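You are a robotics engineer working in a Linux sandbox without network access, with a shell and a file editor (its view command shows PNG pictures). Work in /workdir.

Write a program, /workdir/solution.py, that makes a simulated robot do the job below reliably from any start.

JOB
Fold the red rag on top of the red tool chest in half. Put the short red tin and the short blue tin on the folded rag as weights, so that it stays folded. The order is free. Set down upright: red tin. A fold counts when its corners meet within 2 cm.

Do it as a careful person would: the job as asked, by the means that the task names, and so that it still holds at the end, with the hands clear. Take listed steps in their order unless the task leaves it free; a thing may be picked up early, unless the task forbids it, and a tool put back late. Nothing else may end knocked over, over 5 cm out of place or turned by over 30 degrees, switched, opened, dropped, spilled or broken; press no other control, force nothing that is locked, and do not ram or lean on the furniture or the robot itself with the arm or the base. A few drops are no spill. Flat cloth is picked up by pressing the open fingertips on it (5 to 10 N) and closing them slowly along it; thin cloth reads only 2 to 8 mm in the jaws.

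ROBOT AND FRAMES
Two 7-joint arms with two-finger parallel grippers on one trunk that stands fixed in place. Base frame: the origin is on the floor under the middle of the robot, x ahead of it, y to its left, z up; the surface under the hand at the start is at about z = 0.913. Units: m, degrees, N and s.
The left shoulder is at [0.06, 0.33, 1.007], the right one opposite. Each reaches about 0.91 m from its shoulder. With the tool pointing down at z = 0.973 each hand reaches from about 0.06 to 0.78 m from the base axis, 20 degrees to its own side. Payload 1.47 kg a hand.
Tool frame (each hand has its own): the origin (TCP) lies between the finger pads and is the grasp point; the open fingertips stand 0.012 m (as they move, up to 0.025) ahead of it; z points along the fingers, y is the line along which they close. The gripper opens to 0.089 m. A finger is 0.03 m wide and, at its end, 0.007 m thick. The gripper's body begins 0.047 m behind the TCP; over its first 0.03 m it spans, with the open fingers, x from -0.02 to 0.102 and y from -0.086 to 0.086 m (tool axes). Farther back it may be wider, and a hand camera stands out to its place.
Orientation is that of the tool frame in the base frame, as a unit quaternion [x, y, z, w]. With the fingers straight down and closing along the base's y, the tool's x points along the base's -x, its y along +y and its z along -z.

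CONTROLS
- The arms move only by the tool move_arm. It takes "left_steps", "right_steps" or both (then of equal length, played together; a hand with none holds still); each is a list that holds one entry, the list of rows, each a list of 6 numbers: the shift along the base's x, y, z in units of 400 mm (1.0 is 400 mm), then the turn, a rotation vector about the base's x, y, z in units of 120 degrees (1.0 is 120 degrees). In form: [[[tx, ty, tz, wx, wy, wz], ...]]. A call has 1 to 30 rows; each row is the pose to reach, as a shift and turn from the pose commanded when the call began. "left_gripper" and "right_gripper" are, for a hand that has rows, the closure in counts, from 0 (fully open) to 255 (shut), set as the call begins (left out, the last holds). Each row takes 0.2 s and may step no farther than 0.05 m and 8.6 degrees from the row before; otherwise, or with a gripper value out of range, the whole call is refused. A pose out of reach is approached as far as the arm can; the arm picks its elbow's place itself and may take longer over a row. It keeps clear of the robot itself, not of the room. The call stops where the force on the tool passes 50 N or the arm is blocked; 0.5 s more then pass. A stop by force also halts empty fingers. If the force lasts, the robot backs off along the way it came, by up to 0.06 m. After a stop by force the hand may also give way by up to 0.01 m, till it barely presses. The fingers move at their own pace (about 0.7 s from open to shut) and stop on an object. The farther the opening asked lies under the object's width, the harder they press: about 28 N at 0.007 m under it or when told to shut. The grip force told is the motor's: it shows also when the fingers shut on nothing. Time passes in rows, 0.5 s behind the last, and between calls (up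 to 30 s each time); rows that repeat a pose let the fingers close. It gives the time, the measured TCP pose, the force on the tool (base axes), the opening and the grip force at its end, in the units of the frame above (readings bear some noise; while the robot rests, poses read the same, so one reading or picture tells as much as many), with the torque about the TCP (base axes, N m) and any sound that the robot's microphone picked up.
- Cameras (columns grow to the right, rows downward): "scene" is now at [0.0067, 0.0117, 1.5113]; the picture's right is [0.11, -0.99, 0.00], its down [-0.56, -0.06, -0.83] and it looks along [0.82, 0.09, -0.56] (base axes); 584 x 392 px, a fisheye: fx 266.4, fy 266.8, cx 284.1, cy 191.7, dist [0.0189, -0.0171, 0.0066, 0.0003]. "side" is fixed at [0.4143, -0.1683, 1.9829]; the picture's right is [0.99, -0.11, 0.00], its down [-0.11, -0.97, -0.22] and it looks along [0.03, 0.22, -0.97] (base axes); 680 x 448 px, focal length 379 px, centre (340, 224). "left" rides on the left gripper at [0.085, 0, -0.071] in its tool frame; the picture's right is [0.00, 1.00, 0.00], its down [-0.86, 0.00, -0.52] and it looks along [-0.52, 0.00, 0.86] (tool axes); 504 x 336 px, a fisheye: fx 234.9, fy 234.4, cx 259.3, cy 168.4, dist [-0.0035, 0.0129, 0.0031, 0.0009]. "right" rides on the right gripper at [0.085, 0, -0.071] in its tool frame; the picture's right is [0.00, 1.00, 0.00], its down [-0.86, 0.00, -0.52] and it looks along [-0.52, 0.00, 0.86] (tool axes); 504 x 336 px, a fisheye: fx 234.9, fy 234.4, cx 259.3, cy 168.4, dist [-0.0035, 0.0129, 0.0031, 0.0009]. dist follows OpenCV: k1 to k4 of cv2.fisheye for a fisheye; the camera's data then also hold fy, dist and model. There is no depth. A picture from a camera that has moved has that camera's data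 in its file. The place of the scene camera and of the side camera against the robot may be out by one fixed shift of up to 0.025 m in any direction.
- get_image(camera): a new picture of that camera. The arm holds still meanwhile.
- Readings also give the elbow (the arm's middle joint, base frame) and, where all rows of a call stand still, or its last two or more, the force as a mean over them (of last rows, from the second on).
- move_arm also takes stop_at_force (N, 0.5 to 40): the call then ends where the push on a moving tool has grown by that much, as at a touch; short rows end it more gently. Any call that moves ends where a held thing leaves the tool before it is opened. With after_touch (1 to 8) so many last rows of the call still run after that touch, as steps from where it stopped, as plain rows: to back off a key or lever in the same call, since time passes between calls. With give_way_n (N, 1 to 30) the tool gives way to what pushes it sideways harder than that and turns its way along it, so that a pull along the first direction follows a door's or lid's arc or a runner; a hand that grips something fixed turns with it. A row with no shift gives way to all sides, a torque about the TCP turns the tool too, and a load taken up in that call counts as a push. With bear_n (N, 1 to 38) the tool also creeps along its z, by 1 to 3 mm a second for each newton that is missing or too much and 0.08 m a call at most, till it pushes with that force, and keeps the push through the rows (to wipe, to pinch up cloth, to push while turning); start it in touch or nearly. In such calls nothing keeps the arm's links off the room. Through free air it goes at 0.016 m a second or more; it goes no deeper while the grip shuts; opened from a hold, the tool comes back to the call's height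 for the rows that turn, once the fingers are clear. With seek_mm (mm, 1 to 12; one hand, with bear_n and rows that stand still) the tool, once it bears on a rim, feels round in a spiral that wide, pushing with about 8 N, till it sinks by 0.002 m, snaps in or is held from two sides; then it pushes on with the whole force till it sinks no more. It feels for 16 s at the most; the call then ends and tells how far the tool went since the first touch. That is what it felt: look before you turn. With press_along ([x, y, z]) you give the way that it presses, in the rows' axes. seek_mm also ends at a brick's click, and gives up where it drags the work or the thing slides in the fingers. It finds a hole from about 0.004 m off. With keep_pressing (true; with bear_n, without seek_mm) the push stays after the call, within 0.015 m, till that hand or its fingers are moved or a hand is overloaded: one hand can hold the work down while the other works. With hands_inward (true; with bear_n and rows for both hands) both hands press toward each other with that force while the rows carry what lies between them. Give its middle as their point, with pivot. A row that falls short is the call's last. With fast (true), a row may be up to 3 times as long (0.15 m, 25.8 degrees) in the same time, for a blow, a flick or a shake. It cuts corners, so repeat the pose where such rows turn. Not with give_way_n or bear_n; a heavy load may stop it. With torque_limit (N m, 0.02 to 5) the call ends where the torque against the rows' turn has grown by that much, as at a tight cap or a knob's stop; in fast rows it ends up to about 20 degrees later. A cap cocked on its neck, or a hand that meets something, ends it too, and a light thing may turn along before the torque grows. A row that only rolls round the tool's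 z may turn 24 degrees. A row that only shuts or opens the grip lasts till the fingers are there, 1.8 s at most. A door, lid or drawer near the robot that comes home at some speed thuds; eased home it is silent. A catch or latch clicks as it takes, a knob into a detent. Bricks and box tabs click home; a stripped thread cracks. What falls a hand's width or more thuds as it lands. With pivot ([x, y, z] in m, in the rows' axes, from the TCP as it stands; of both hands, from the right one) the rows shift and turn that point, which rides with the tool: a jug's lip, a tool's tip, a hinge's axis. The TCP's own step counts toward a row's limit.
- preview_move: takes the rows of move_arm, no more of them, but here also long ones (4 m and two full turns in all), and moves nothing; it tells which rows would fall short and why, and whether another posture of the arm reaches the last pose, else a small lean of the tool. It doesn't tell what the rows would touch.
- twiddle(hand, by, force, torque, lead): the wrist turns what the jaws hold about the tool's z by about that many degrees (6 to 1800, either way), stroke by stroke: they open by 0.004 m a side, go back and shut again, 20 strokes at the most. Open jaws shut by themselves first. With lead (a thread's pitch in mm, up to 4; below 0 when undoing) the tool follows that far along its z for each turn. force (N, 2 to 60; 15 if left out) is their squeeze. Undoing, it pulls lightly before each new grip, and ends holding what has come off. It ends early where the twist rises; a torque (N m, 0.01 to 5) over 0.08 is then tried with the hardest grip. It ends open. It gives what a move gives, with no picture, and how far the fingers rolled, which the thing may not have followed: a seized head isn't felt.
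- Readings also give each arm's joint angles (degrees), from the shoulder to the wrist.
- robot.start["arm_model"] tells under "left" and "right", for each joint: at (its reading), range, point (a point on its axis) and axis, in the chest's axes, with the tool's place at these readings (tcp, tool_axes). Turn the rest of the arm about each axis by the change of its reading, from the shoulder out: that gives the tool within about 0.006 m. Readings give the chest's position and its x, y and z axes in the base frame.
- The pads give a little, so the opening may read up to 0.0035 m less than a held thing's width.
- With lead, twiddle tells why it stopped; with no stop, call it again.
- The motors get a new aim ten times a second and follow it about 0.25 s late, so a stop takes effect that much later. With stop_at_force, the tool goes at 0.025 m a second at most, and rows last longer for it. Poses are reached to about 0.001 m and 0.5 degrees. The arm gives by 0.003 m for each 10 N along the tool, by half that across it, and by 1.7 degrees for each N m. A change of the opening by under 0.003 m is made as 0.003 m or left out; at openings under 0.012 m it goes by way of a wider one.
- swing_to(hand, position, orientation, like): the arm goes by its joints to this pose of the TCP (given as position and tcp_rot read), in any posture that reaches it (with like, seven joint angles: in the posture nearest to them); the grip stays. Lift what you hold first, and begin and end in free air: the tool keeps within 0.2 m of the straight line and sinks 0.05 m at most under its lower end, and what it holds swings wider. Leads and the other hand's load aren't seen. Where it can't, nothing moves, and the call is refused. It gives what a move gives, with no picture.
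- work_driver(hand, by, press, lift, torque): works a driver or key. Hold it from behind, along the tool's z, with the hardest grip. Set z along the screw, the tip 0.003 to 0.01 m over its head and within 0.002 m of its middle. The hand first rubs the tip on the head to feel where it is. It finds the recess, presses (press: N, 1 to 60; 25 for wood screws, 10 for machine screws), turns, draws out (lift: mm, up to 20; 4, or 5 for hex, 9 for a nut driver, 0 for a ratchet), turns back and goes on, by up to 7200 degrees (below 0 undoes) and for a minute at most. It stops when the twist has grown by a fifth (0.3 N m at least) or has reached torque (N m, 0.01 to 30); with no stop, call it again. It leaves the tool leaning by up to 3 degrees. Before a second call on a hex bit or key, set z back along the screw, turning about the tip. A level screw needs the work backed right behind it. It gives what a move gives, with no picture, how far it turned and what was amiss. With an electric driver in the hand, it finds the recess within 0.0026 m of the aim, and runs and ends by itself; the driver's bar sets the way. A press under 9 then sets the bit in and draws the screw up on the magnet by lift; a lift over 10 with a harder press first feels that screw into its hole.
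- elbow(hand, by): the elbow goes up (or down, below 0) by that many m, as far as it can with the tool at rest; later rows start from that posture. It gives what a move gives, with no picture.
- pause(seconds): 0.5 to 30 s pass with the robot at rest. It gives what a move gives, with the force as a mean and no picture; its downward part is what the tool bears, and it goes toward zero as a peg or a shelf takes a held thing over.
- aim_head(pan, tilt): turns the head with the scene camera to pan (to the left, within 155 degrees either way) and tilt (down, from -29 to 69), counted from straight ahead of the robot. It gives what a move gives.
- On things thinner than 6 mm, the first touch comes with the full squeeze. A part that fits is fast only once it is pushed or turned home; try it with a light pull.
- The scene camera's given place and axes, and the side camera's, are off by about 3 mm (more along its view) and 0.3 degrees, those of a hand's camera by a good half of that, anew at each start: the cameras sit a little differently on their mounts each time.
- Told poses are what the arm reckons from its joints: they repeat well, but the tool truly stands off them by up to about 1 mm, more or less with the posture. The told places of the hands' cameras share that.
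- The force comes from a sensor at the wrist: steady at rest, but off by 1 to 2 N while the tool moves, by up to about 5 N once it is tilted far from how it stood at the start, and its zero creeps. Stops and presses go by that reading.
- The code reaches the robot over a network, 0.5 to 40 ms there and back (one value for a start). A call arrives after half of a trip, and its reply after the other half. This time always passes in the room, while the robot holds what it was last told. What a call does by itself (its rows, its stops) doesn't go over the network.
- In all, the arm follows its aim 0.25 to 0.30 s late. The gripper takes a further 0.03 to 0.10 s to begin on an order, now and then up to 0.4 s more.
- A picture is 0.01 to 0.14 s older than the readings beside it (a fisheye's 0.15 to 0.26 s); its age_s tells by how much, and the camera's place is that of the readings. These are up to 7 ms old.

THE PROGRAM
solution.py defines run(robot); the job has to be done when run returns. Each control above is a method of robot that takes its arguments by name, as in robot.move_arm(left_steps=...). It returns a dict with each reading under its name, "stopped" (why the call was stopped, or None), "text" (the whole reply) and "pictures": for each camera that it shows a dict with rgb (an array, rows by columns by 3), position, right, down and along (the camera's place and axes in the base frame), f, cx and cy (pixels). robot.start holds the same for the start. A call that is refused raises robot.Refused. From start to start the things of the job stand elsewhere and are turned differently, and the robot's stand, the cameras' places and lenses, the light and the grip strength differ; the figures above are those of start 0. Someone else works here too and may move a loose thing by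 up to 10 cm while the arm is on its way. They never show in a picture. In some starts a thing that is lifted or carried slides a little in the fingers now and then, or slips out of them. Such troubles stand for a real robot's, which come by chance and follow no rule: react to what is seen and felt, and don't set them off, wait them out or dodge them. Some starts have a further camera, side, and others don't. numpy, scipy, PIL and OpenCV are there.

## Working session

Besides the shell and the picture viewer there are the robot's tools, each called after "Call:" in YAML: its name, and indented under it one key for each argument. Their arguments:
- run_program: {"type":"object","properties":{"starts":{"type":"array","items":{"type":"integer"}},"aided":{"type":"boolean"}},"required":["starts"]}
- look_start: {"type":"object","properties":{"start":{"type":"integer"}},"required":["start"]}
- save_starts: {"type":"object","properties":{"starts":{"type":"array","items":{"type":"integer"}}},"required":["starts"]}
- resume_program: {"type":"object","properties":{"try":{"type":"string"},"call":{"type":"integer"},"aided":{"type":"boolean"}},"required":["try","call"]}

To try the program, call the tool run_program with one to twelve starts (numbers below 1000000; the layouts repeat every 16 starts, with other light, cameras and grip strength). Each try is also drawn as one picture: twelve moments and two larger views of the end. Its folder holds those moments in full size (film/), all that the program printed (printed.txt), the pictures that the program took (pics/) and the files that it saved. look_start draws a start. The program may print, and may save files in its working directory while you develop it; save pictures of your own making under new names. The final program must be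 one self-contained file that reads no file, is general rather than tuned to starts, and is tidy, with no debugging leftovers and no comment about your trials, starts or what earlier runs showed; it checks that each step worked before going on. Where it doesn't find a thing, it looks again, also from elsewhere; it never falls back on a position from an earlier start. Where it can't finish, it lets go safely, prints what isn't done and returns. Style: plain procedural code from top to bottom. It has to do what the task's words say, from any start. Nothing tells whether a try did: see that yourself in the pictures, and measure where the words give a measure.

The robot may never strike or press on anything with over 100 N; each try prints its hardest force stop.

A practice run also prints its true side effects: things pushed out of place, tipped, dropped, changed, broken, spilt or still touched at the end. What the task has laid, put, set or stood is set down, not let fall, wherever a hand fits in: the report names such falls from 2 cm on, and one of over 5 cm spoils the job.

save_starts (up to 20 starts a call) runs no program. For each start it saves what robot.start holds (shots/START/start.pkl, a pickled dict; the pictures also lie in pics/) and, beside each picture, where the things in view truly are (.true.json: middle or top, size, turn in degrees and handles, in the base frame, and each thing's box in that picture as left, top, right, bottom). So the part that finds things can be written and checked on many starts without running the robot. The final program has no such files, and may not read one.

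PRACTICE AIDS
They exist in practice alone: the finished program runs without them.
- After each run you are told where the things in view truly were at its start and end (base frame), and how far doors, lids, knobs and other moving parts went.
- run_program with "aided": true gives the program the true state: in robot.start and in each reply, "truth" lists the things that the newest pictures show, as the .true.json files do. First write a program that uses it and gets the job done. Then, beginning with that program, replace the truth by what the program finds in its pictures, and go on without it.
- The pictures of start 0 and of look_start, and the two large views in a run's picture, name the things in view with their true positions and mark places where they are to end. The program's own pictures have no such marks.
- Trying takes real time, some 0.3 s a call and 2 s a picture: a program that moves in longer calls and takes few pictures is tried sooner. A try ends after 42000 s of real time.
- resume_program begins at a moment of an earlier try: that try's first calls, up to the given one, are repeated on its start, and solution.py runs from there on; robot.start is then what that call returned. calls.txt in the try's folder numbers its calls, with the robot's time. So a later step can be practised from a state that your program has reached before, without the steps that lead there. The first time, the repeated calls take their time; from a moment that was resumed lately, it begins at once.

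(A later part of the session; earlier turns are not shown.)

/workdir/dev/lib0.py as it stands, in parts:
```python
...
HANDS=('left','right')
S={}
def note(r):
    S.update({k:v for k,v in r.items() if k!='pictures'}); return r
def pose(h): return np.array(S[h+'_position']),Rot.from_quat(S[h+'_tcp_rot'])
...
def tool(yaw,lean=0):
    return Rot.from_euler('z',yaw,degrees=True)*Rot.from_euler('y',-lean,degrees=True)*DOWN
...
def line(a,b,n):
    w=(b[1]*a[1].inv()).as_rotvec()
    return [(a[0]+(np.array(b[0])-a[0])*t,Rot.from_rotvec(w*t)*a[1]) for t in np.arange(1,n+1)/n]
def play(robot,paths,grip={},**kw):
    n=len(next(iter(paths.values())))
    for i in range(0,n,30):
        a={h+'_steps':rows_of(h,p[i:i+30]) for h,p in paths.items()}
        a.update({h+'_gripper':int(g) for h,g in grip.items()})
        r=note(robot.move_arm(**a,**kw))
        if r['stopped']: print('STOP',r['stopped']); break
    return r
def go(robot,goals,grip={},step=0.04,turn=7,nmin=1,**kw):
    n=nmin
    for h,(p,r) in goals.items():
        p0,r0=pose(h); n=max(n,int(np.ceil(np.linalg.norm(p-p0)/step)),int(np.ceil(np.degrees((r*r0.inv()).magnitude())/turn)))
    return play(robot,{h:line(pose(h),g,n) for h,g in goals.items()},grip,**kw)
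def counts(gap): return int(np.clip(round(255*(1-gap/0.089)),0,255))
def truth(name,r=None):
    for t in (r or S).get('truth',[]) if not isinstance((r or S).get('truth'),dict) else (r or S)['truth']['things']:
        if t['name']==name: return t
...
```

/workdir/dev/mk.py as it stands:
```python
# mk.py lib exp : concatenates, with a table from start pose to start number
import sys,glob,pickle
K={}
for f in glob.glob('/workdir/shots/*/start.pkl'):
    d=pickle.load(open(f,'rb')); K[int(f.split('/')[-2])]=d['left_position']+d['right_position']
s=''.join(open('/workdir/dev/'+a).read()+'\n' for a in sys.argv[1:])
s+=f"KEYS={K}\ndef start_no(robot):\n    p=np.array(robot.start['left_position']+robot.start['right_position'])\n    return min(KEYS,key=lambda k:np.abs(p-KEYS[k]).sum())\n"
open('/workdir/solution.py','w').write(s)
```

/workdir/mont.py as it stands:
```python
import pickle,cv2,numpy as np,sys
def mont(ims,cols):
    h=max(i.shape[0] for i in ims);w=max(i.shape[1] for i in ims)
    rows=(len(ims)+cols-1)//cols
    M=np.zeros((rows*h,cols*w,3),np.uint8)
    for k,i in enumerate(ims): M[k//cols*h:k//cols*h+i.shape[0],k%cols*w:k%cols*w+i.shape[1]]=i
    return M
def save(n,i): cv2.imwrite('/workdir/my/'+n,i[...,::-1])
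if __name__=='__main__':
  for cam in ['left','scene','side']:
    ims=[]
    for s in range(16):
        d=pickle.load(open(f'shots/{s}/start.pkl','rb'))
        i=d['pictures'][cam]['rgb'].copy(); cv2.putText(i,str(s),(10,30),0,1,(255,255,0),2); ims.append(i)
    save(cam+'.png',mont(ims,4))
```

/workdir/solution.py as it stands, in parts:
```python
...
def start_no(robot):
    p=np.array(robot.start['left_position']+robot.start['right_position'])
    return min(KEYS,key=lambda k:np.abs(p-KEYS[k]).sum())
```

View /workdir/my/b.png

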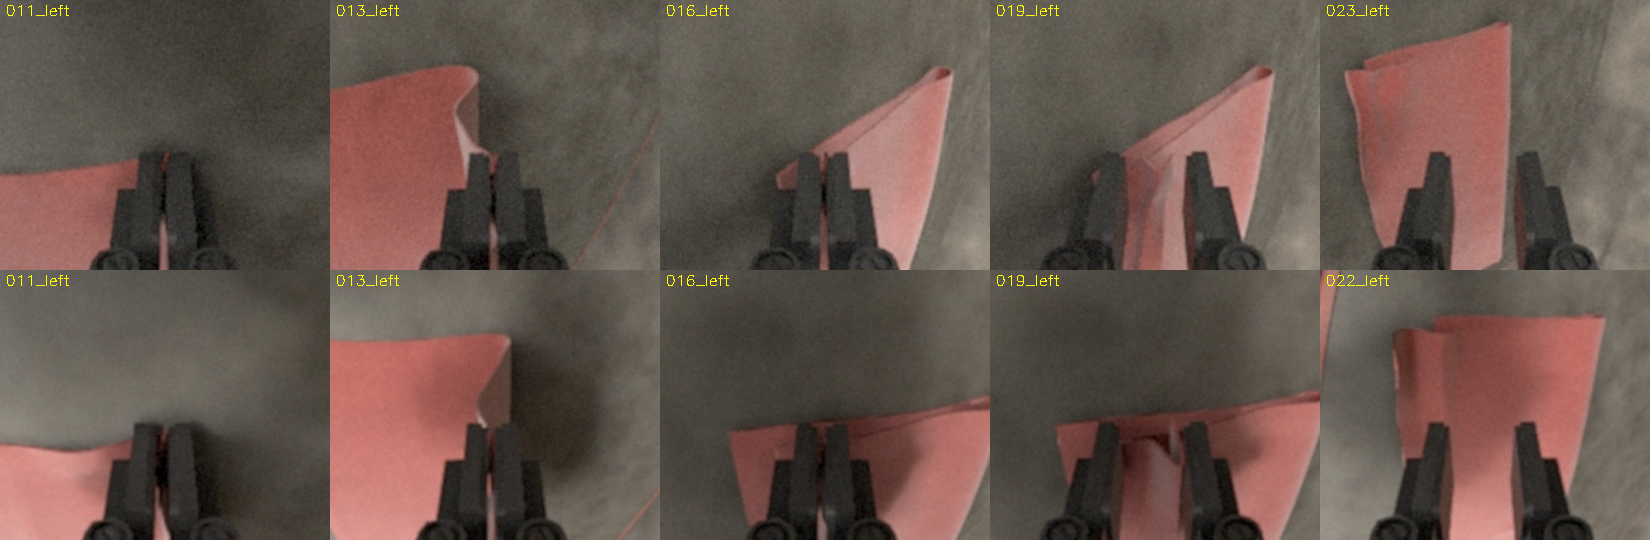

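```bash
cd /workdir; cat > cam.py <<'E'
import numpy as np,cv2,json,glob,pickle
from mont import *
def load(f):
    d=json.load(open(f[:-4]+'.json')); d['rgb']=cv2.imread(f)[...,::-1].copy(); d['file']=f
    for k in('position','right','down','along'): d[k]=np.array(d[k])
    return d
def project(p,X):
    c=(X-p['position'])@np.array([p['right'],p['down'],p['along']]).T
    r=np.hypot(c[...,0],c[...,1])+1e-9; t=np.arctan2(r,c[...,2])
    if p.get('model')=='fisheye':
        k=p['dist'];t2=t*t; s=t*(1+t2*(k[0]+t2*(k[1]+t2*(k[2]+t2*k[3]))))/r
    else: s=1/c[...,2]
    return np.stack([p['cx']+p['f']*s*c[...,0],p['cy']+p.get('fy',p['f'])*s*c[...,1]],-1)
def ortho(p,z,o,u,v,a,b,res):
    A,B=np.meshgrid(np.arange(*a,res),np.arange(*b,res))
    X=np.array([o[0],o[1],z])+A[...,None]*np.r_[u[:2],0]+B[...,None]*np.r_[v[:2],0]
    q=project(p,X).astype(np.float32)
    return cv2.remap(p['rgb'],q[...,0],q[...,1],cv2.INTER_LINEAR)
E
python3 - <<'E'
from cam import *
ims=[]
u=np.array([0.285,0.101,0]);u/=np.linalg.norm(u);v=np.cross([0,0,1],u)
for run,C in(('006_start37',[[0.328, 0.044, 0.923], [0.344, 0.049, 0.914], [0.438, -0.238, 0.914], [0.436, -0.237, 0.924]]),('006_start53',[[0.337, 0.046, 0.929], [0.362, 0.055, 0.914], [0.452, -0.235, 0.914], [0.444, -0.233, 0.932]])):
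  C=np.array(C)
  for h in('left','right'):
    p=load(sorted(glob.glob(f'runs/{run}/pics/*{h}.png'))[-1]); o=C[2]
    i=ortho(p,0.916,o,u,v,(-0.04,0.18),(-0.03,0.34),0.0006)
    for c in C: cv2.circle(i,(int(((c-o)@u+0.04)/0.0006),int(((c-o)@v+0.03)/0.0006)),3,(0,255,0))
    for d in (0.14,0.15): cv2.line(i,(int((d+0.04)/0.0006),0),(int((d+0.04)/0.0006),700),(0,0,255))
    ims.append(i)
save('b.png',mont(ims,4))
E
```

```text
(no output)
```

View /workdir/my/b.png

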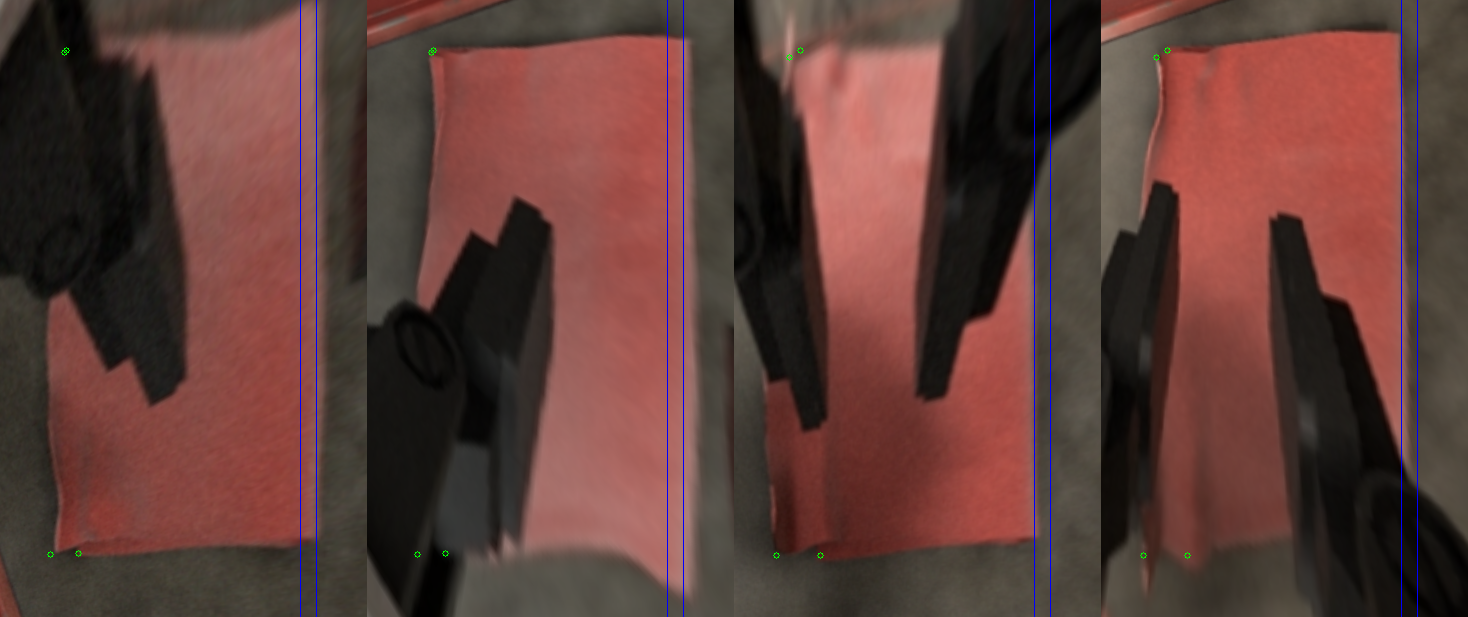

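```bash
cd /workdir; cat > dev/e4.py <<'E'
Z=np.array([0,0,1.])
def tipose(tip,R): return (tip-0.025*R.apply(Z),R)
def leaned(yaw,d,lean): return Rot.from_rotvec(np.cross(d,Z)*np.radians(lean))*tool(yaw)
VAR={4:(0.021,0.025,0.008,0.010,0.0),20:(0.021,0.03,0.006,0.02,0.0),36:(0.018,0.025,0.012,0.010,0.02),52:(0.025,0.03,0.008,0.010,0.0)}
def run(robot):
    note(robot.start)
    inner,short,zr,og,rise=VAR[start_no(robot)]; gap=inner+0.01
    a,b,c,d=np.array(truth('shop rag')['corners'])
    F={'left':d,'right':a}; N={'left':c,'right':b}
    note(robot.aim_head(pan=0,tilt=48))
    u=(b+c-a-d);u/=np.linalg.norm(u); v=np.cross(Z,u)
    def rep(tag,cam):
        r=robot.get_image(camera=cam); t=truth('shop rag',r); c=np.array(t['own_corners']); B=np.array([u,v,Z])
        tips=[pose(h)[0]+0.025*pose(h)[1].apply(Z) for h in HANDS]
        f=lambda a:np.round(B@a*1000).astype(int).tolist()
        q=np.array(t['corners']); q=q[np.argsort(q@u)[:2]]; q=q[np.argsort(-q@v)]
        print(tag,'err',f(c[1]-c[0]),f(c[2]-c[3]),'c-tip',f(c[1]-tips[0]),f(c[2]-tips[1]),'moved',f(c[0]-N['left'])[:2],f(c[3]-N['right'])[:2],'fold',f(c[0]-q[0])[0],f(c[3]-q[1])[0],[S[h+'_finger_gap'] for h in HANDS])
        return c
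    yaw=np.degrees(np.arctan2(u[1],u[0]))
    sg={'left':1,'right':-1}; lean={'left':0,'right':20}
    G={h:F[h]+u*(inner-gap/2)-sg[h]*v*0.014 for h in HANDS}
    R={h:tool(yaw+sg[h]*90) for h in HANDS}
    go(robot,{h:tipose(G[h]+0.12*Z,R[h]) for h in HANDS},grip={h:counts(gap) for h in HANDS})
    go(robot,{h:tipose(G[h]+0.006*Z,R[h]) for h in HANDS})
    go(robot,{h:pose(h) for h in HANDS},nmin=8,bear_n=7)
    go(robot,{h:pose(h) for h in HANDS},nmin=8,bear_n=7,grip={h:255 for h in HANDS}); rep('shut','left')
    P={h:pose(h)[0]-0.025*Z for h in HANDS}
    def arc(a,T):
        out={}
        for h in HANDS:
            out[h]=[]
            for t in np.radians(a):
                s=(1-np.cos(t))/2
                out[h].append(tipose(P[h]+(T[h]-P[h])*s+Z*0.10*np.sin(t),leaned(yaw+sg[h]*90,u,lean[h]*s)))
        return out
    def target(a,b): return {h:c-u*short-sg[h]*v*0.014+zr*Z for h,c in zip(HANDS,(a,b))}
    T=target(N['left']-0.016*u,N['right']-0.016*u)
    play(robot,arc(np.linspace(0,110,19)[1:],T)); c=rep('up','left'); robot.get_image(camera='right'); robot.get_image(camera='scene')
    T=target(c[0],c[3])
    play(robot,arc(np.linspace(110,180,16)[1:],T)); c=rep('down','left'); robot.get_image(camera='right'); robot.get_image(camera='scene')
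    go(robot,{h:pose(h) for h in HANDS},grip={h:counts(og) for h in HANDS},nmin=2); rep('open','left')
    go(robot,{h:(pose(h)[0]+0.05*u+rise*Z,pose(h)[1]) for h in HANDS},step=0.006); rep('swept','left')
    go(robot,{h:(pose(h)[0]+0.03*Z,pose(h)[1]) for h in HANDS})
    go(robot,{h:(pose(h)[0]+0.03*Z-0.04*u,pose(h)[1]) for h in HANDS},grip={h:0 for h in HANDS})
    c=rep('end','left'); robot.get_image(camera='right')
    T={h:k-u*0.008-sg[h]*v*0.014 for h,k in zip(HANDS,(c[1],c[2]))}
    for h in HANDS: T[h][2]=0.921
    go(robot,{h:tipose(T[h]+0.03*Z,pose(h)[1]) for h in HANDS},grip={h:255 for h in HANDS},nmin=4)
    go(robot,{h:tipose(T[h],pose(h)[1]) for h in HANDS},step=0.008)
    go(robot,{h:pose(h) for h in HANDS},nmin=8,bear_n=4,press_along=[0,0,-1]);rep('press','left')
    go(robot,{h:(pose(h)[0]+0.05*Z,pose(h)[1]) for h in HANDS});rep('ironed','left')
    go(robot,{h:tipose(T[h],pose(h)[1]) for h in HANDS},step=0.01)
    go(robot,{h:pose(h) for h in HANDS},nmin=8,bear_n=3,press_along=[0,0,-1])
    go(robot,{'right':(pose('right')[0]+0.015*u,pose('right')[1])},nmin=8,bear_n=3,press_along=[0,0,-1])
    go(robot,{h:(pose(h)[0]+0.05*Z,pose(h)[1]) for h in HANDS});rep('dragged','right')
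E
python3 dev/mk.py lib0.py e4.py
```

```text
(no output)
```

Call:
run_program:
  starts: [4,20,36,52]
  aided: true

```text
start 4: the program ran to its end; ended at 40 s after 33 calls; force stops 0; side effects: none; picture: runs/007_start4/film.png
truly, at the start (base frame, m): shop rag middle [0.569, -0.001, 0.914], its own corners [[0.665, 0.199, 0.914], [0.38, 0.098, 0.914], [0.476, -0.191, 0.914], [0.761, -0.09, 0.914]], 100% lying open; mechanic's chest top top [0.57, 0.15, 0.913], turned -90.0 degrees; paste tin middle [0.561, 0.349, 0.948], turned -77.0 degrees; tips tin middle [0.772, 0.252, 0.938], turned 144.0 degrees; mechanic chest wrenches drawer middle [0.496, 0.15, 0.836], slid to 0.0 (shut 0.0, open 0.344); tee hex key middle [0.76, -0.14, 1.395], turned -90.0 degrees
truly, at the end (base frame, m): shop rag middle [0.682, 0.037, 0.915], its own corners [[0.688, 0.207, 0.914], [0.698, 0.206, 0.925], [0.802, -0.076, 0.926], [0.786, -0.081, 0.914]], 55% lying open; mechanic's chest top top [0.57, 0.15, 0.913], turned -90.0 degrees; paste tin middle [0.561, 0.349, 0.948], turned -77.0 degrees; tips tin middle [0.772, 0.252, 0.938], turned 144.0 degrees; wax tin middle [0.648, 0.43, 0.943], turned 180.0 degrees; mechanic chest wrenches drawer middle [0.496, 0.15, 0.836], slid to 0.0 (shut 0.0, open 0.344); mechanic chest sockets drawer middle [0.496, 0.15, 0.761], slid to 0.0 (shut 0.0, open 0.344); mechanic chest drills drawer middle [0.496, 0.15, 0.686], slid to 0.0 (shut 0.0, open 0.344); mechanic chest files drawer middle [0.496, 0.15, 0.611], slid to 0.0 (shut 0.0, open 0.344)
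truly, parts that move: mechanic chest wrenches drawer slides from 0 (shut) to 344 (open) mm: 0 at the start, 0 to 0 on the way, 0 at the end; mechanic chest sockets drawer slides from 0 (shut) to 344 (open) mm: 0 at the start, 0 to 0 on the way, 0 at the end; mechanic chest drills drawer slides from 0 (shut) to 344 (open) mm: 0 at the start, 0 to 0 on the way, 0 at the end; tip five drawer slides from 0 (shut) to 144 (open) mm: 0 at the start, 0 to 0 on the way, 0 at the end; mechanic chest files drawer slides from 0 (shut) to 344 (open) mm: 0 at the start, 0 to 0 on the way, 0 at the end; mechanic chest clamps drawer slides from 0 (shut) to 344 (open) mm: 0 at the start, 0 to 0 on the way, 0 at the end
shut err [-283, -2, 0] [-283, 1, 1] c-tip [0, 13, 0] [0, -13, 1] moved [-13, -1] [-13, 0] fold 283 282 [0.0024, 0.0024]
up err [-114, 1, 95] [-110, 2, 95] c-tip [0, 13, 0] [0, -13, 1] moved [-11, -1] [-16, -1] fold 172 163 [0.002, 0.0024]
down err [-29, -1, 7] [-25, 0, 8] c-tip [-1, 13, 0] [-1, -13, 0] moved [-8, -1] [-17, 0] fold 144 141 [0.002, 0.0024]
open err [-33, -2, 13] [-29, 1, 10] c-tip [-4, 12, 5] [-5, -12, 2] moved [-8, -1] [-17, 0] fold 144 141 [0.0104, 0.0104]
swept err [-16, -2, 14] [-9, 0, 13] c-tip [-4, 12, 6] [-6, -13, 5] moved [25, -1] [12, 0] fold 143 141 [0.0104, 0.0104]
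end err [7, -5, 16] [14, -2, 14] c-tip [58, 9, -51] [56, -15, -55] moved [25, -1] [12, 0] fold 137 133 [0.0888, 0.0888]
press err [9, -4, 10] [17, -3, 11] c-tip [10, 16, 8] [9, -15, 9] moved [25, -1] [11, 0] fold 137 130 [0.0, 0.0]
ironed err [9, -4, 13] [16, -2, 12] c-tip [11, 15, -35] [10, -14, -34] moved [25, -1] [12, 0] fold 137 131 [0.0, 0.0]
dragged err [9, -4, 11] [17, -1, 12] c-tip [10, 16, -38] [11, -12, -34] moved [24, 0] [27, 0] fold 136 130 [0.0, 0.0]

start 20: the program ran to its end; ended at 40 s after 33 calls; force stops 0; side effects: none; picture: runs/007_start20/film.png
truly, at the start (base frame, m): shop rag middle [0.569, -0.001, 0.914], its own corners [[0.665, 0.199, 0.914], [0.38, 0.098, 0.914], [0.476, -0.191, 0.914], [0.761, -0.089, 0.914]], 100% lying open; mechanic's chest top top [0.57, 0.15, 0.913], turned -90.0 degrees; paste tin middle [0.561, 0.349, 0.948], turned -77.0 degrees; tips tin middle [0.772, 0.252, 0.938], turned 144.0 degrees; mechanic chest wrenches drawer middle [0.496, 0.15, 0.836], slid to 0.0 (shut 0.0, open 0.344)
truly, at the end (base frame, m): shop rag middle [0.669, 0.027, 0.916], its own corners [[0.66, 0.2, 0.914], [0.655, 0.194, 0.925], [0.795, -0.07, 0.928], [0.799, -0.07, 0.914]], 52% lying open; mechanic's chest top top [0.57, 0.15, 0.913], turned -90.0 degrees; paste tin middle [0.561, 0.349, 0.948], turned -77.0 degrees; tips tin middle [0.772, 0.252, 0.938], turned 144.0 degrees; mechanic chest wrenches drawer middle [0.496, 0.15, 0.836], slid to 0.0 (shut 0.0, open 0.344); wax tin middle [0.648, 0.43, 0.943], turned 180.0 degrees; mechanic chest sockets drawer middle [0.496, 0.15, 0.761], slid to 0.0 (shut 0.0, open 0.344); mechanic chest drills drawer middle [0.496, 0.15, 0.686], slid to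 0.0 (shut 0.0, open 0.344); mechanic chest files drawer middle [0.496, 0.15, 0.611], slid to 0.0 (shut 0.0, open 0.344)
truly, parts that move: mechanic chest wrenches drawer slides from 0 (shut) to 344 (open) mm: 0 at the start, 0 to 0 on the way, 0 at the end; mechanic chest sockets drawer slides from 0 (shut) to 344 (open) mm: 0 at the start, 0 to 0 on the way, 0 at the end; mechanic chest drills drawer slides from 0 (shut) to 344 (open) mm: 0 at the start, 0 to 0 on the way, 0 at the end; tip five drawer slides from 0 (shut) to 144 (open) mm: 0 at the start, 0 to 0 on the way, 0 at the end; mechanic chest files drawer slides from 0 (shut) to 344 (open) mm: 0 at the start, 0 to 0 on the way, 0 at the end; mechanic chest clamps drawer slides from 0 (shut) to 344 (open) mm: 0 at the start, 0 to 0 on the way, 0 at the end
shut err [-283, -3, 0] [-284, 2, 0] c-tip [0, 11, 0] [-1, -14, 0] moved [-14, 1] [-13, -1] fold 283 284 [0.002, 0.002]
up err [-118, 0, 93] [-115, 2, 94] c-tip [0, 12, -1] [-1, -13, 0] moved [-12, 0] [-15, -1] fold 174 168 [0.002, 0.002]
down err [-39, -1, 5] [-28, 0, 6] c-tip [0, 11, -1] [0, -14, 0] moved [-4, -2] [-18, -1] fold 148 141 [0.002, 0.002]
open err [-44, -1, 9] [-30, 2, 7] c-tip [-4, 10, 3] [-9, -14, 0] moved [-2, -3] [-24, -3] fold 148 139 [0.02, 0.02]
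swept err [1, -3, 4] [-31, 3, 20] c-tip [-12, 13, -2] [-10, -8, 14] moved [-5, 2] [25, 3] fold 145 136 [0.02, 0.02]
end err [-7, -5, 14] [-5, 2, 16] c-tip [21, 12, -52] [57, -8, -50] moved [-4, 3] [27, 3] fold 146 138 [0.0888, 0.0888]
press err [-5, -4, 8] [-4, 0, 10] c-tip [10, 16, 7] [9, -15, 8] moved [-4, 3] [27, 3] fold 146 138 [0.0, 0.0]
ironed err [-7, -4, 12] [-4, 1, 14] c-tip [9, 15, -35] [9, -14, -33] moved [-4, 3] [27, 3] fold 146 138 [0.0, 0.0]
dragged err [-7, -4, 11] [-4, 1, 14] c-tip [9, 15, -37] [10, -13, -34] moved [-4, 3] [42, 5] fold 145 137 [0.0, 0.0]

start 36: the program crashed; ended at 15 s after 11 calls; force stops 0; side effects: chest rag is still touched; picture: runs/007_start36/film.png
truly, at the start (base frame, m): shop rag middle [0.569, -0.001, 0.914], its own corners [[0.665, 0.199, 0.914], [0.38, 0.098, 0.914], [0.476, -0.191, 0.914], [0.761, -0.09, 0.914]], 100% lying open; mechanic's chest top top [0.57, 0.15, 0.913], turned -90.0 degrees; paste tin middle [0.561, 0.349, 0.948], turned -77.0 degrees; tips tin middle [0.772, 0.252, 0.938], turned 144.0 degrees; mechanic chest wrenches drawer middle [0.496, 0.15, 0.836], slid to 0.0 (shut 0.0, open 0.344); wax tin middle [0.648, 0.43, 0.943], turned 180.0 degrees
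truly, at the end (base frame, m): shop rag middle [0.578, 0.033, 0.926], its own corners [[0.707, 0.199, 0.914], [0.546, 0.157, 1.011], [0.428, -0.081, 0.914], [0.72, -0.104, 0.914]], 76% lying open; mechanic's chest top top [0.57, 0.15, 0.913], turned -90.0 degrees; paste tin middle [0.561, 0.349, 0.948], turned -77.0 degrees; tips tin middle [0.772, 0.252, 0.938], turned 144.0 degrees; mechanic chest wrenches drawer middle [0.496, 0.15, 0.836], slid to 0.0 (shut 0.0, open 0.344); mechanic chest sockets drawer middle [0.496, 0.15, 0.761], slid to 0.0 (shut 0.0, open 0.344); wax tin middle [0.648, 0.43, 0.943], turned 180.0 degrees; mechanic chest drills drawer middle [0.496, 0.15, 0.686], slid to 0.0 (shut 0.0, open 0.344); tee hex key middle [0.76, -0.14, 1.395], turned -90.0 degrees; mechanic chest files drawer middle [0.496, 0.15, 0.611], slid to 0.0 (shut 0.0, open 0.344); tee hex key middle [0.76, 0.025, 1.398], turned -90.0 degrees
truly, parts that move: mechanic chest wrenches drawer slides from 0 (shut) to 344 (open) mm: 0 at the start, 0 to 0 on the way, 0 at the end; mechanic chest sockets drawer slides from 0 (shut) to 344 (open) mm: 0 at the start, 0 to 0 on the way, 0 at the end; mechanic chest drills drawer slides from 0 (shut) to 344 (open) mm: 0 at the start, 0 to 0 on the way, 0 at the end; tip five drawer slides from 0 (shut) to 144 (open) mm: 0 at the start, 0 to 0 on the way, 0 at the end; mechanic chest files drawer slides from 0 (shut) to 344 (open) mm: 0 at the start, 0 to 0 on the way, 0 at the end; mechanic chest clamps drawer slides from 0 (shut) to 344 (open) mm: 0 at the start, 0 to 0 on the way, 0 at the end
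shut err [-285, -2, 0] [-286, 3, -1] c-tip [-1, 13, 0] [-1, -12, -1] moved [-13, -1] [-13, 0] fold 285 286 [0.0021, 0.0]
up err [-166, 14, 97] [-268, 119, 0] c-tip [0, 13, -1] [-184, 106, -98] moved [40, -14] [-43, 0] fold 174 268 [0.0021, 0.0]
Traceback (most recent call last):
  File "solution.py", line 76, in run
    play(robot,arc(np.linspace(110,180,16)[1:],T)); c=rep('down','left'); robot.get_image(camera='right'); robot.get_image(camera='scene')
    ~~~~^^^^^^^^^^^^^^^^^^^^^^^^^^^^^^^^^^^^^^^^^^
  File "solution.py", line 22, in play
    r=note(robot.move_arm(**a,**kw))
           ~~~~~~~~~~~~~~^^^^^^^^^^
Refused: row 1 steps farther than a row can; nothing moved

start 52: the program ran to its end; ended at 39 s after 33 calls; force stops 0; side effects: none; picture: runs/007_start52/film.png
truly, at the start (base frame, m): shop rag middle [0.569, -0.001, 0.914], its own corners [[0.665, 0.199, 0.914], [0.38, 0.098, 0.914], [0.476, -0.191, 0.914], [0.761, -0.09, 0.914]], 100% lying open; mechanic's chest top top [0.57, 0.15, 0.913], turned -90.0 degrees; paste tin middle [0.561, 0.349, 0.948], turned -77.0 degrees; tips tin middle [0.772, 0.252, 0.938], turned 144.0 degrees; tee hex key middle [0.76, -0.14, 1.395], turned -90.0 degrees; mechanic chest wrenches drawer middle [0.496, 0.15, 0.836], slid to 0.0 (shut 0.0, open 0.344); tee hex key middle [0.76, 0.025, 1.398], turned -90.0 degrees
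truly, at the end (base frame, m): shop rag middle [0.678, 0.036, 0.915], its own corners [[0.689, 0.206, 0.914], [0.694, 0.204, 0.925], [0.796, -0.078, 0.928], [0.783, -0.083, 0.914]], 55% lying open; mechanic's chest top top [0.57, 0.15, 0.913], turned -90.0 degrees; paste tin middle [0.561, 0.349, 0.948], turned -77.0 degrees; tips tin middle [0.772, 0.252, 0.938], turned 144.0 degrees; mechanic chest wrenches drawer middle [0.496, 0.15, 0.836], slid to 0.0 (shut 0.0, open 0.344); wax tin middle [0.648, 0.43, 0.943], turned 180.0 degrees; mechanic chest sockets drawer middle [0.496, 0.15, 0.761], slid to 0.0 (shut 0.0, open 0.344); mechanic chest drills drawer middle [0.496, 0.15, 0.686], slid to 0.0 (shut 0.0, open 0.344); mechanic chest files drawer middle [0.496, 0.15, 0.611], slid to 0.0 (shut 0.0, open 0.344)
truly, parts that move: mechanic chest wrenches drawer slides from 0 (shut) to 344 (open) mm: 0 at the start, 0 to 0 on the way, 0 at the end; mechanic chest sockets drawer slides from 0 (shut) to 344 (open) mm: 0 at the start, 0 to 0 on the way, 0 at the end; mechanic chest drills drawer slides from 0 (shut) to 344 (open) mm: 0 at the start, 0 to 0 on the way, 0 at the end; tip five drawer slides from 0 (shut) to 144 (open) mm: 0 at the start, 0 to 0 on the way, 0 at the end; mechanic chest files drawer slides from 0 (shut) to 344 (open) mm: 0 at the start, 0 to 0 on the way, 0 at the end; mechanic chest clamps drawer slides from 0 (shut) to 344 (open) mm: 0 at the start, 0 to 0 on the way, 0 at the end
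shut err [-282, -2, 0] [-281, 2, 1] c-tip [0, 12, 0] [0, -13, 0] moved [-12, -1] [-13, -1] fold 282 281 [0.002, 0.0024]
up err [-120, 1, 95] [-114, 2, 95] c-tip [-1, 12, 0] [-1, -13, 0] moved [-10, -2] [-15, -1] fold 174 166 [0.002, 0.0024]
down err [-30, -2, 8] [-31, 0, 7] c-tip [-1, 12, 0] [-1, -13, -1] moved [-10, -2] [-16, -1] fold 145 140 [0.002, 0.0024]
open err [-34, -3, 16] [-35, 1, 4] c-tip [-4, 11, 8] [-4, -13, -4] moved [-10, -2] [-15, -1] fold 146 141 [0.01, 0.0104]
swept err [-19, -2, 16] [-9, 0, 11] c-tip [-4, 11, 8] [-6, -14, 4] moved [25, -2] [8, -1] fold 144 141 [0.01, 0.0104]
end err [2, -4, 14] [12, 0, 15] c-tip [56, 9, -54] [56, -14, -53] moved [25, -2] [8, -1] fold 140 135 [0.0887, 0.0887]
press err [2, -3, 11] [15, -1, 10] c-tip [8, 15, 9] [10, -15, 6] moved [25, -2] [8, -1] fold 140 134 [0.0, 0.0]
ironed err [3, -3, 13] [14, -1, 14] c-tip [10, 15, -35] [9, -15, -34] moved [25, -2] [7, 0] fold 140 134 [0.0, 0.0]
dragged err [4, -4, 11] [14, 0, 14] c-tip [10, 16, -37] [10, -13, -35] moved [25, -1] [23, -1] fold 141 134 [0.0, 0.0]
```

Call:
save_starts:
  starts: [68,84,100,116]

```text
shots/68: start.pkl, pics/000_scene.true.json, pics/000_right.true.json, pics/000_left.true.json, pics/000_side.true.json
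shots/84: start.pkl, pics/000_scene.true.json, pics/000_right.true.json, pics/000_left.true.json, pics/000_side.true.json
shots/100: start.pkl, pics/000_scene.true.json, pics/000_right.true.json, pics/000_left.true.json, pics/000_side.true.json
shots/116: start.pkl, pics/000_scene.true.json, pics/000_right.true.json, pics/000_left.true.json, pics/000_side.true.json
```

```bash
cd /workdir; cat > dev/e5.py <<'E'
Z=np.array([0,0,1.])
def tipose(tip,R): return (tip-0.025*R.apply(Z),R)
def leaned(yaw,d,lean): return Rot.from_rotvec(np.cross(d,Z)*np.radians(lean))*tool(yaw)
VAR={4:(0.023,0.014,0.028,0.014,0.022,0.04,0.025,0),
20:(0.023,0.030,0.028,0.014,0.022,0.04,0.025,0),
36:(0.023,0.045,0.028,0.014,0.022,0.04,0.025,0),
52:(0.023,0.060,0.028,0.014,0.022,0.04,0.025,0),
68:(0.023,0.014,0.028,0.014,0.022,0.04,0.025,1),
84:(0.023,0.030,0.030,0.022,0.014,0.04,0.010,1),
100:(0.023,0.030,0.028,0.014,0.022,0.0,0.03,0),
116:(0.027,0.037,0.028,0.014,0.022,0.04,0.025,1)}
def run(robot):
    note(robot.start)
    inner,inset,short,zr,og,fw,rise,sim=VAR[start_no(robot)]; gap=inner+0.01
    a,b,c,d=np.array(truth('shop rag')['corners'])
    F={'left':d,'right':a}; N={'left':c,'right':b}
    note(robot.aim_head(pan=0,tilt=48))
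    u=(b+c-a-d);u/=np.linalg.norm(u); v=np.cross(Z,u)
    def rep(tag,cam):
        r=robot.get_image(camera=cam); t=truth('shop rag',r); c=np.array(t['own_corners']); B=np.array([u,v,Z])
        f=lambda a:np.round(B@a*1000).astype(int).tolist()
        print(tag,*f(c[1]-c[0]),'|',*f(c[2]-c[3]),'moved',f(c[0]-N['left'])[0],f(c[3]-N['right'])[0],*([S[h+'_finger_gap'] for h in HANDS] if tag=='up' else []))
        return c
    yaw=np.degrees(np.arctan2(u[1],u[0]))
    sg={'left':1,'right':-1}; lean={'left':0,'right':20}
    G={h:F[h]+u*(inner-gap/2)-sg[h]*v*inset for h in HANDS}
    yy=90 if inset<0.02 else 270
    R={h:tool(yaw+sg[h]*yy) for h in HANDS}
    if yy>90: go(robot,{h:(pose(h)[0],tool(sg[h]*150)) for h in HANDS})
    go(robot,{h:tipose(G[h]+0.12*Z,R[h]) for h in HANDS},grip={h:counts(gap) for h in HANDS})
    go(robot,{h:tipose(G[h]+0.006*Z,R[h]) for h in HANDS})
    go(robot,{h:pose(h) for h in HANDS},nmin=8,bear_n=7)
    go(robot,{h:pose(h) for h in HANDS},nmin=8,bear_n=7,grip={h:255 for h in HANDS})
    P={h:pose(h)[0]-0.025*Z for h in HANDS}
    def arc(a,T):
        return {h:[tipose(P[h]+(T[h]-P[h])*s+Z*min(0.25*s,0.2*(1-s),0.09),leaned(yaw+sg[h]*yy,u,lean[h]*s)) for s in a] for h in HANDS}
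    def target(a,b): return {h:c-u*short-sg[h]*v*inset+zr*Z for h,c in zip(HANDS,(a,b))}
    T=target(N['left']-0.016*u,N['right']-0.016*u)
    play(robot,arc(np.linspace(0,0.6,19)[1:],T)); c=rep('up','left')
    T=target(c[0],c[3])
    play(robot,arc(np.linspace(0.6,1,16)[1:],T)); c=rep('down','left'); robot.get_image(camera='right')
    if not sim: go(robot,{h:pose(h) for h in HANDS},grip={h:counts(og) for h in HANDS},nmin=2); rep('open','left')
    go(robot,{h:(pose(h)[0]+fw*u+rise*Z,pose(h)[1]) for h in HANDS},step=0.007,grip={h:counts(og) for h in HANDS})
    go(robot,{h:(pose(h)[0]+0.03*Z,pose(h)[1]) for h in HANDS})
    c=rep('end','left'); robot.pause(seconds=10); rep('later','right')
E
python3 dev/mk.py lib0.py e5.py; ls shots/116
```

```text
pics
start.pkl
```

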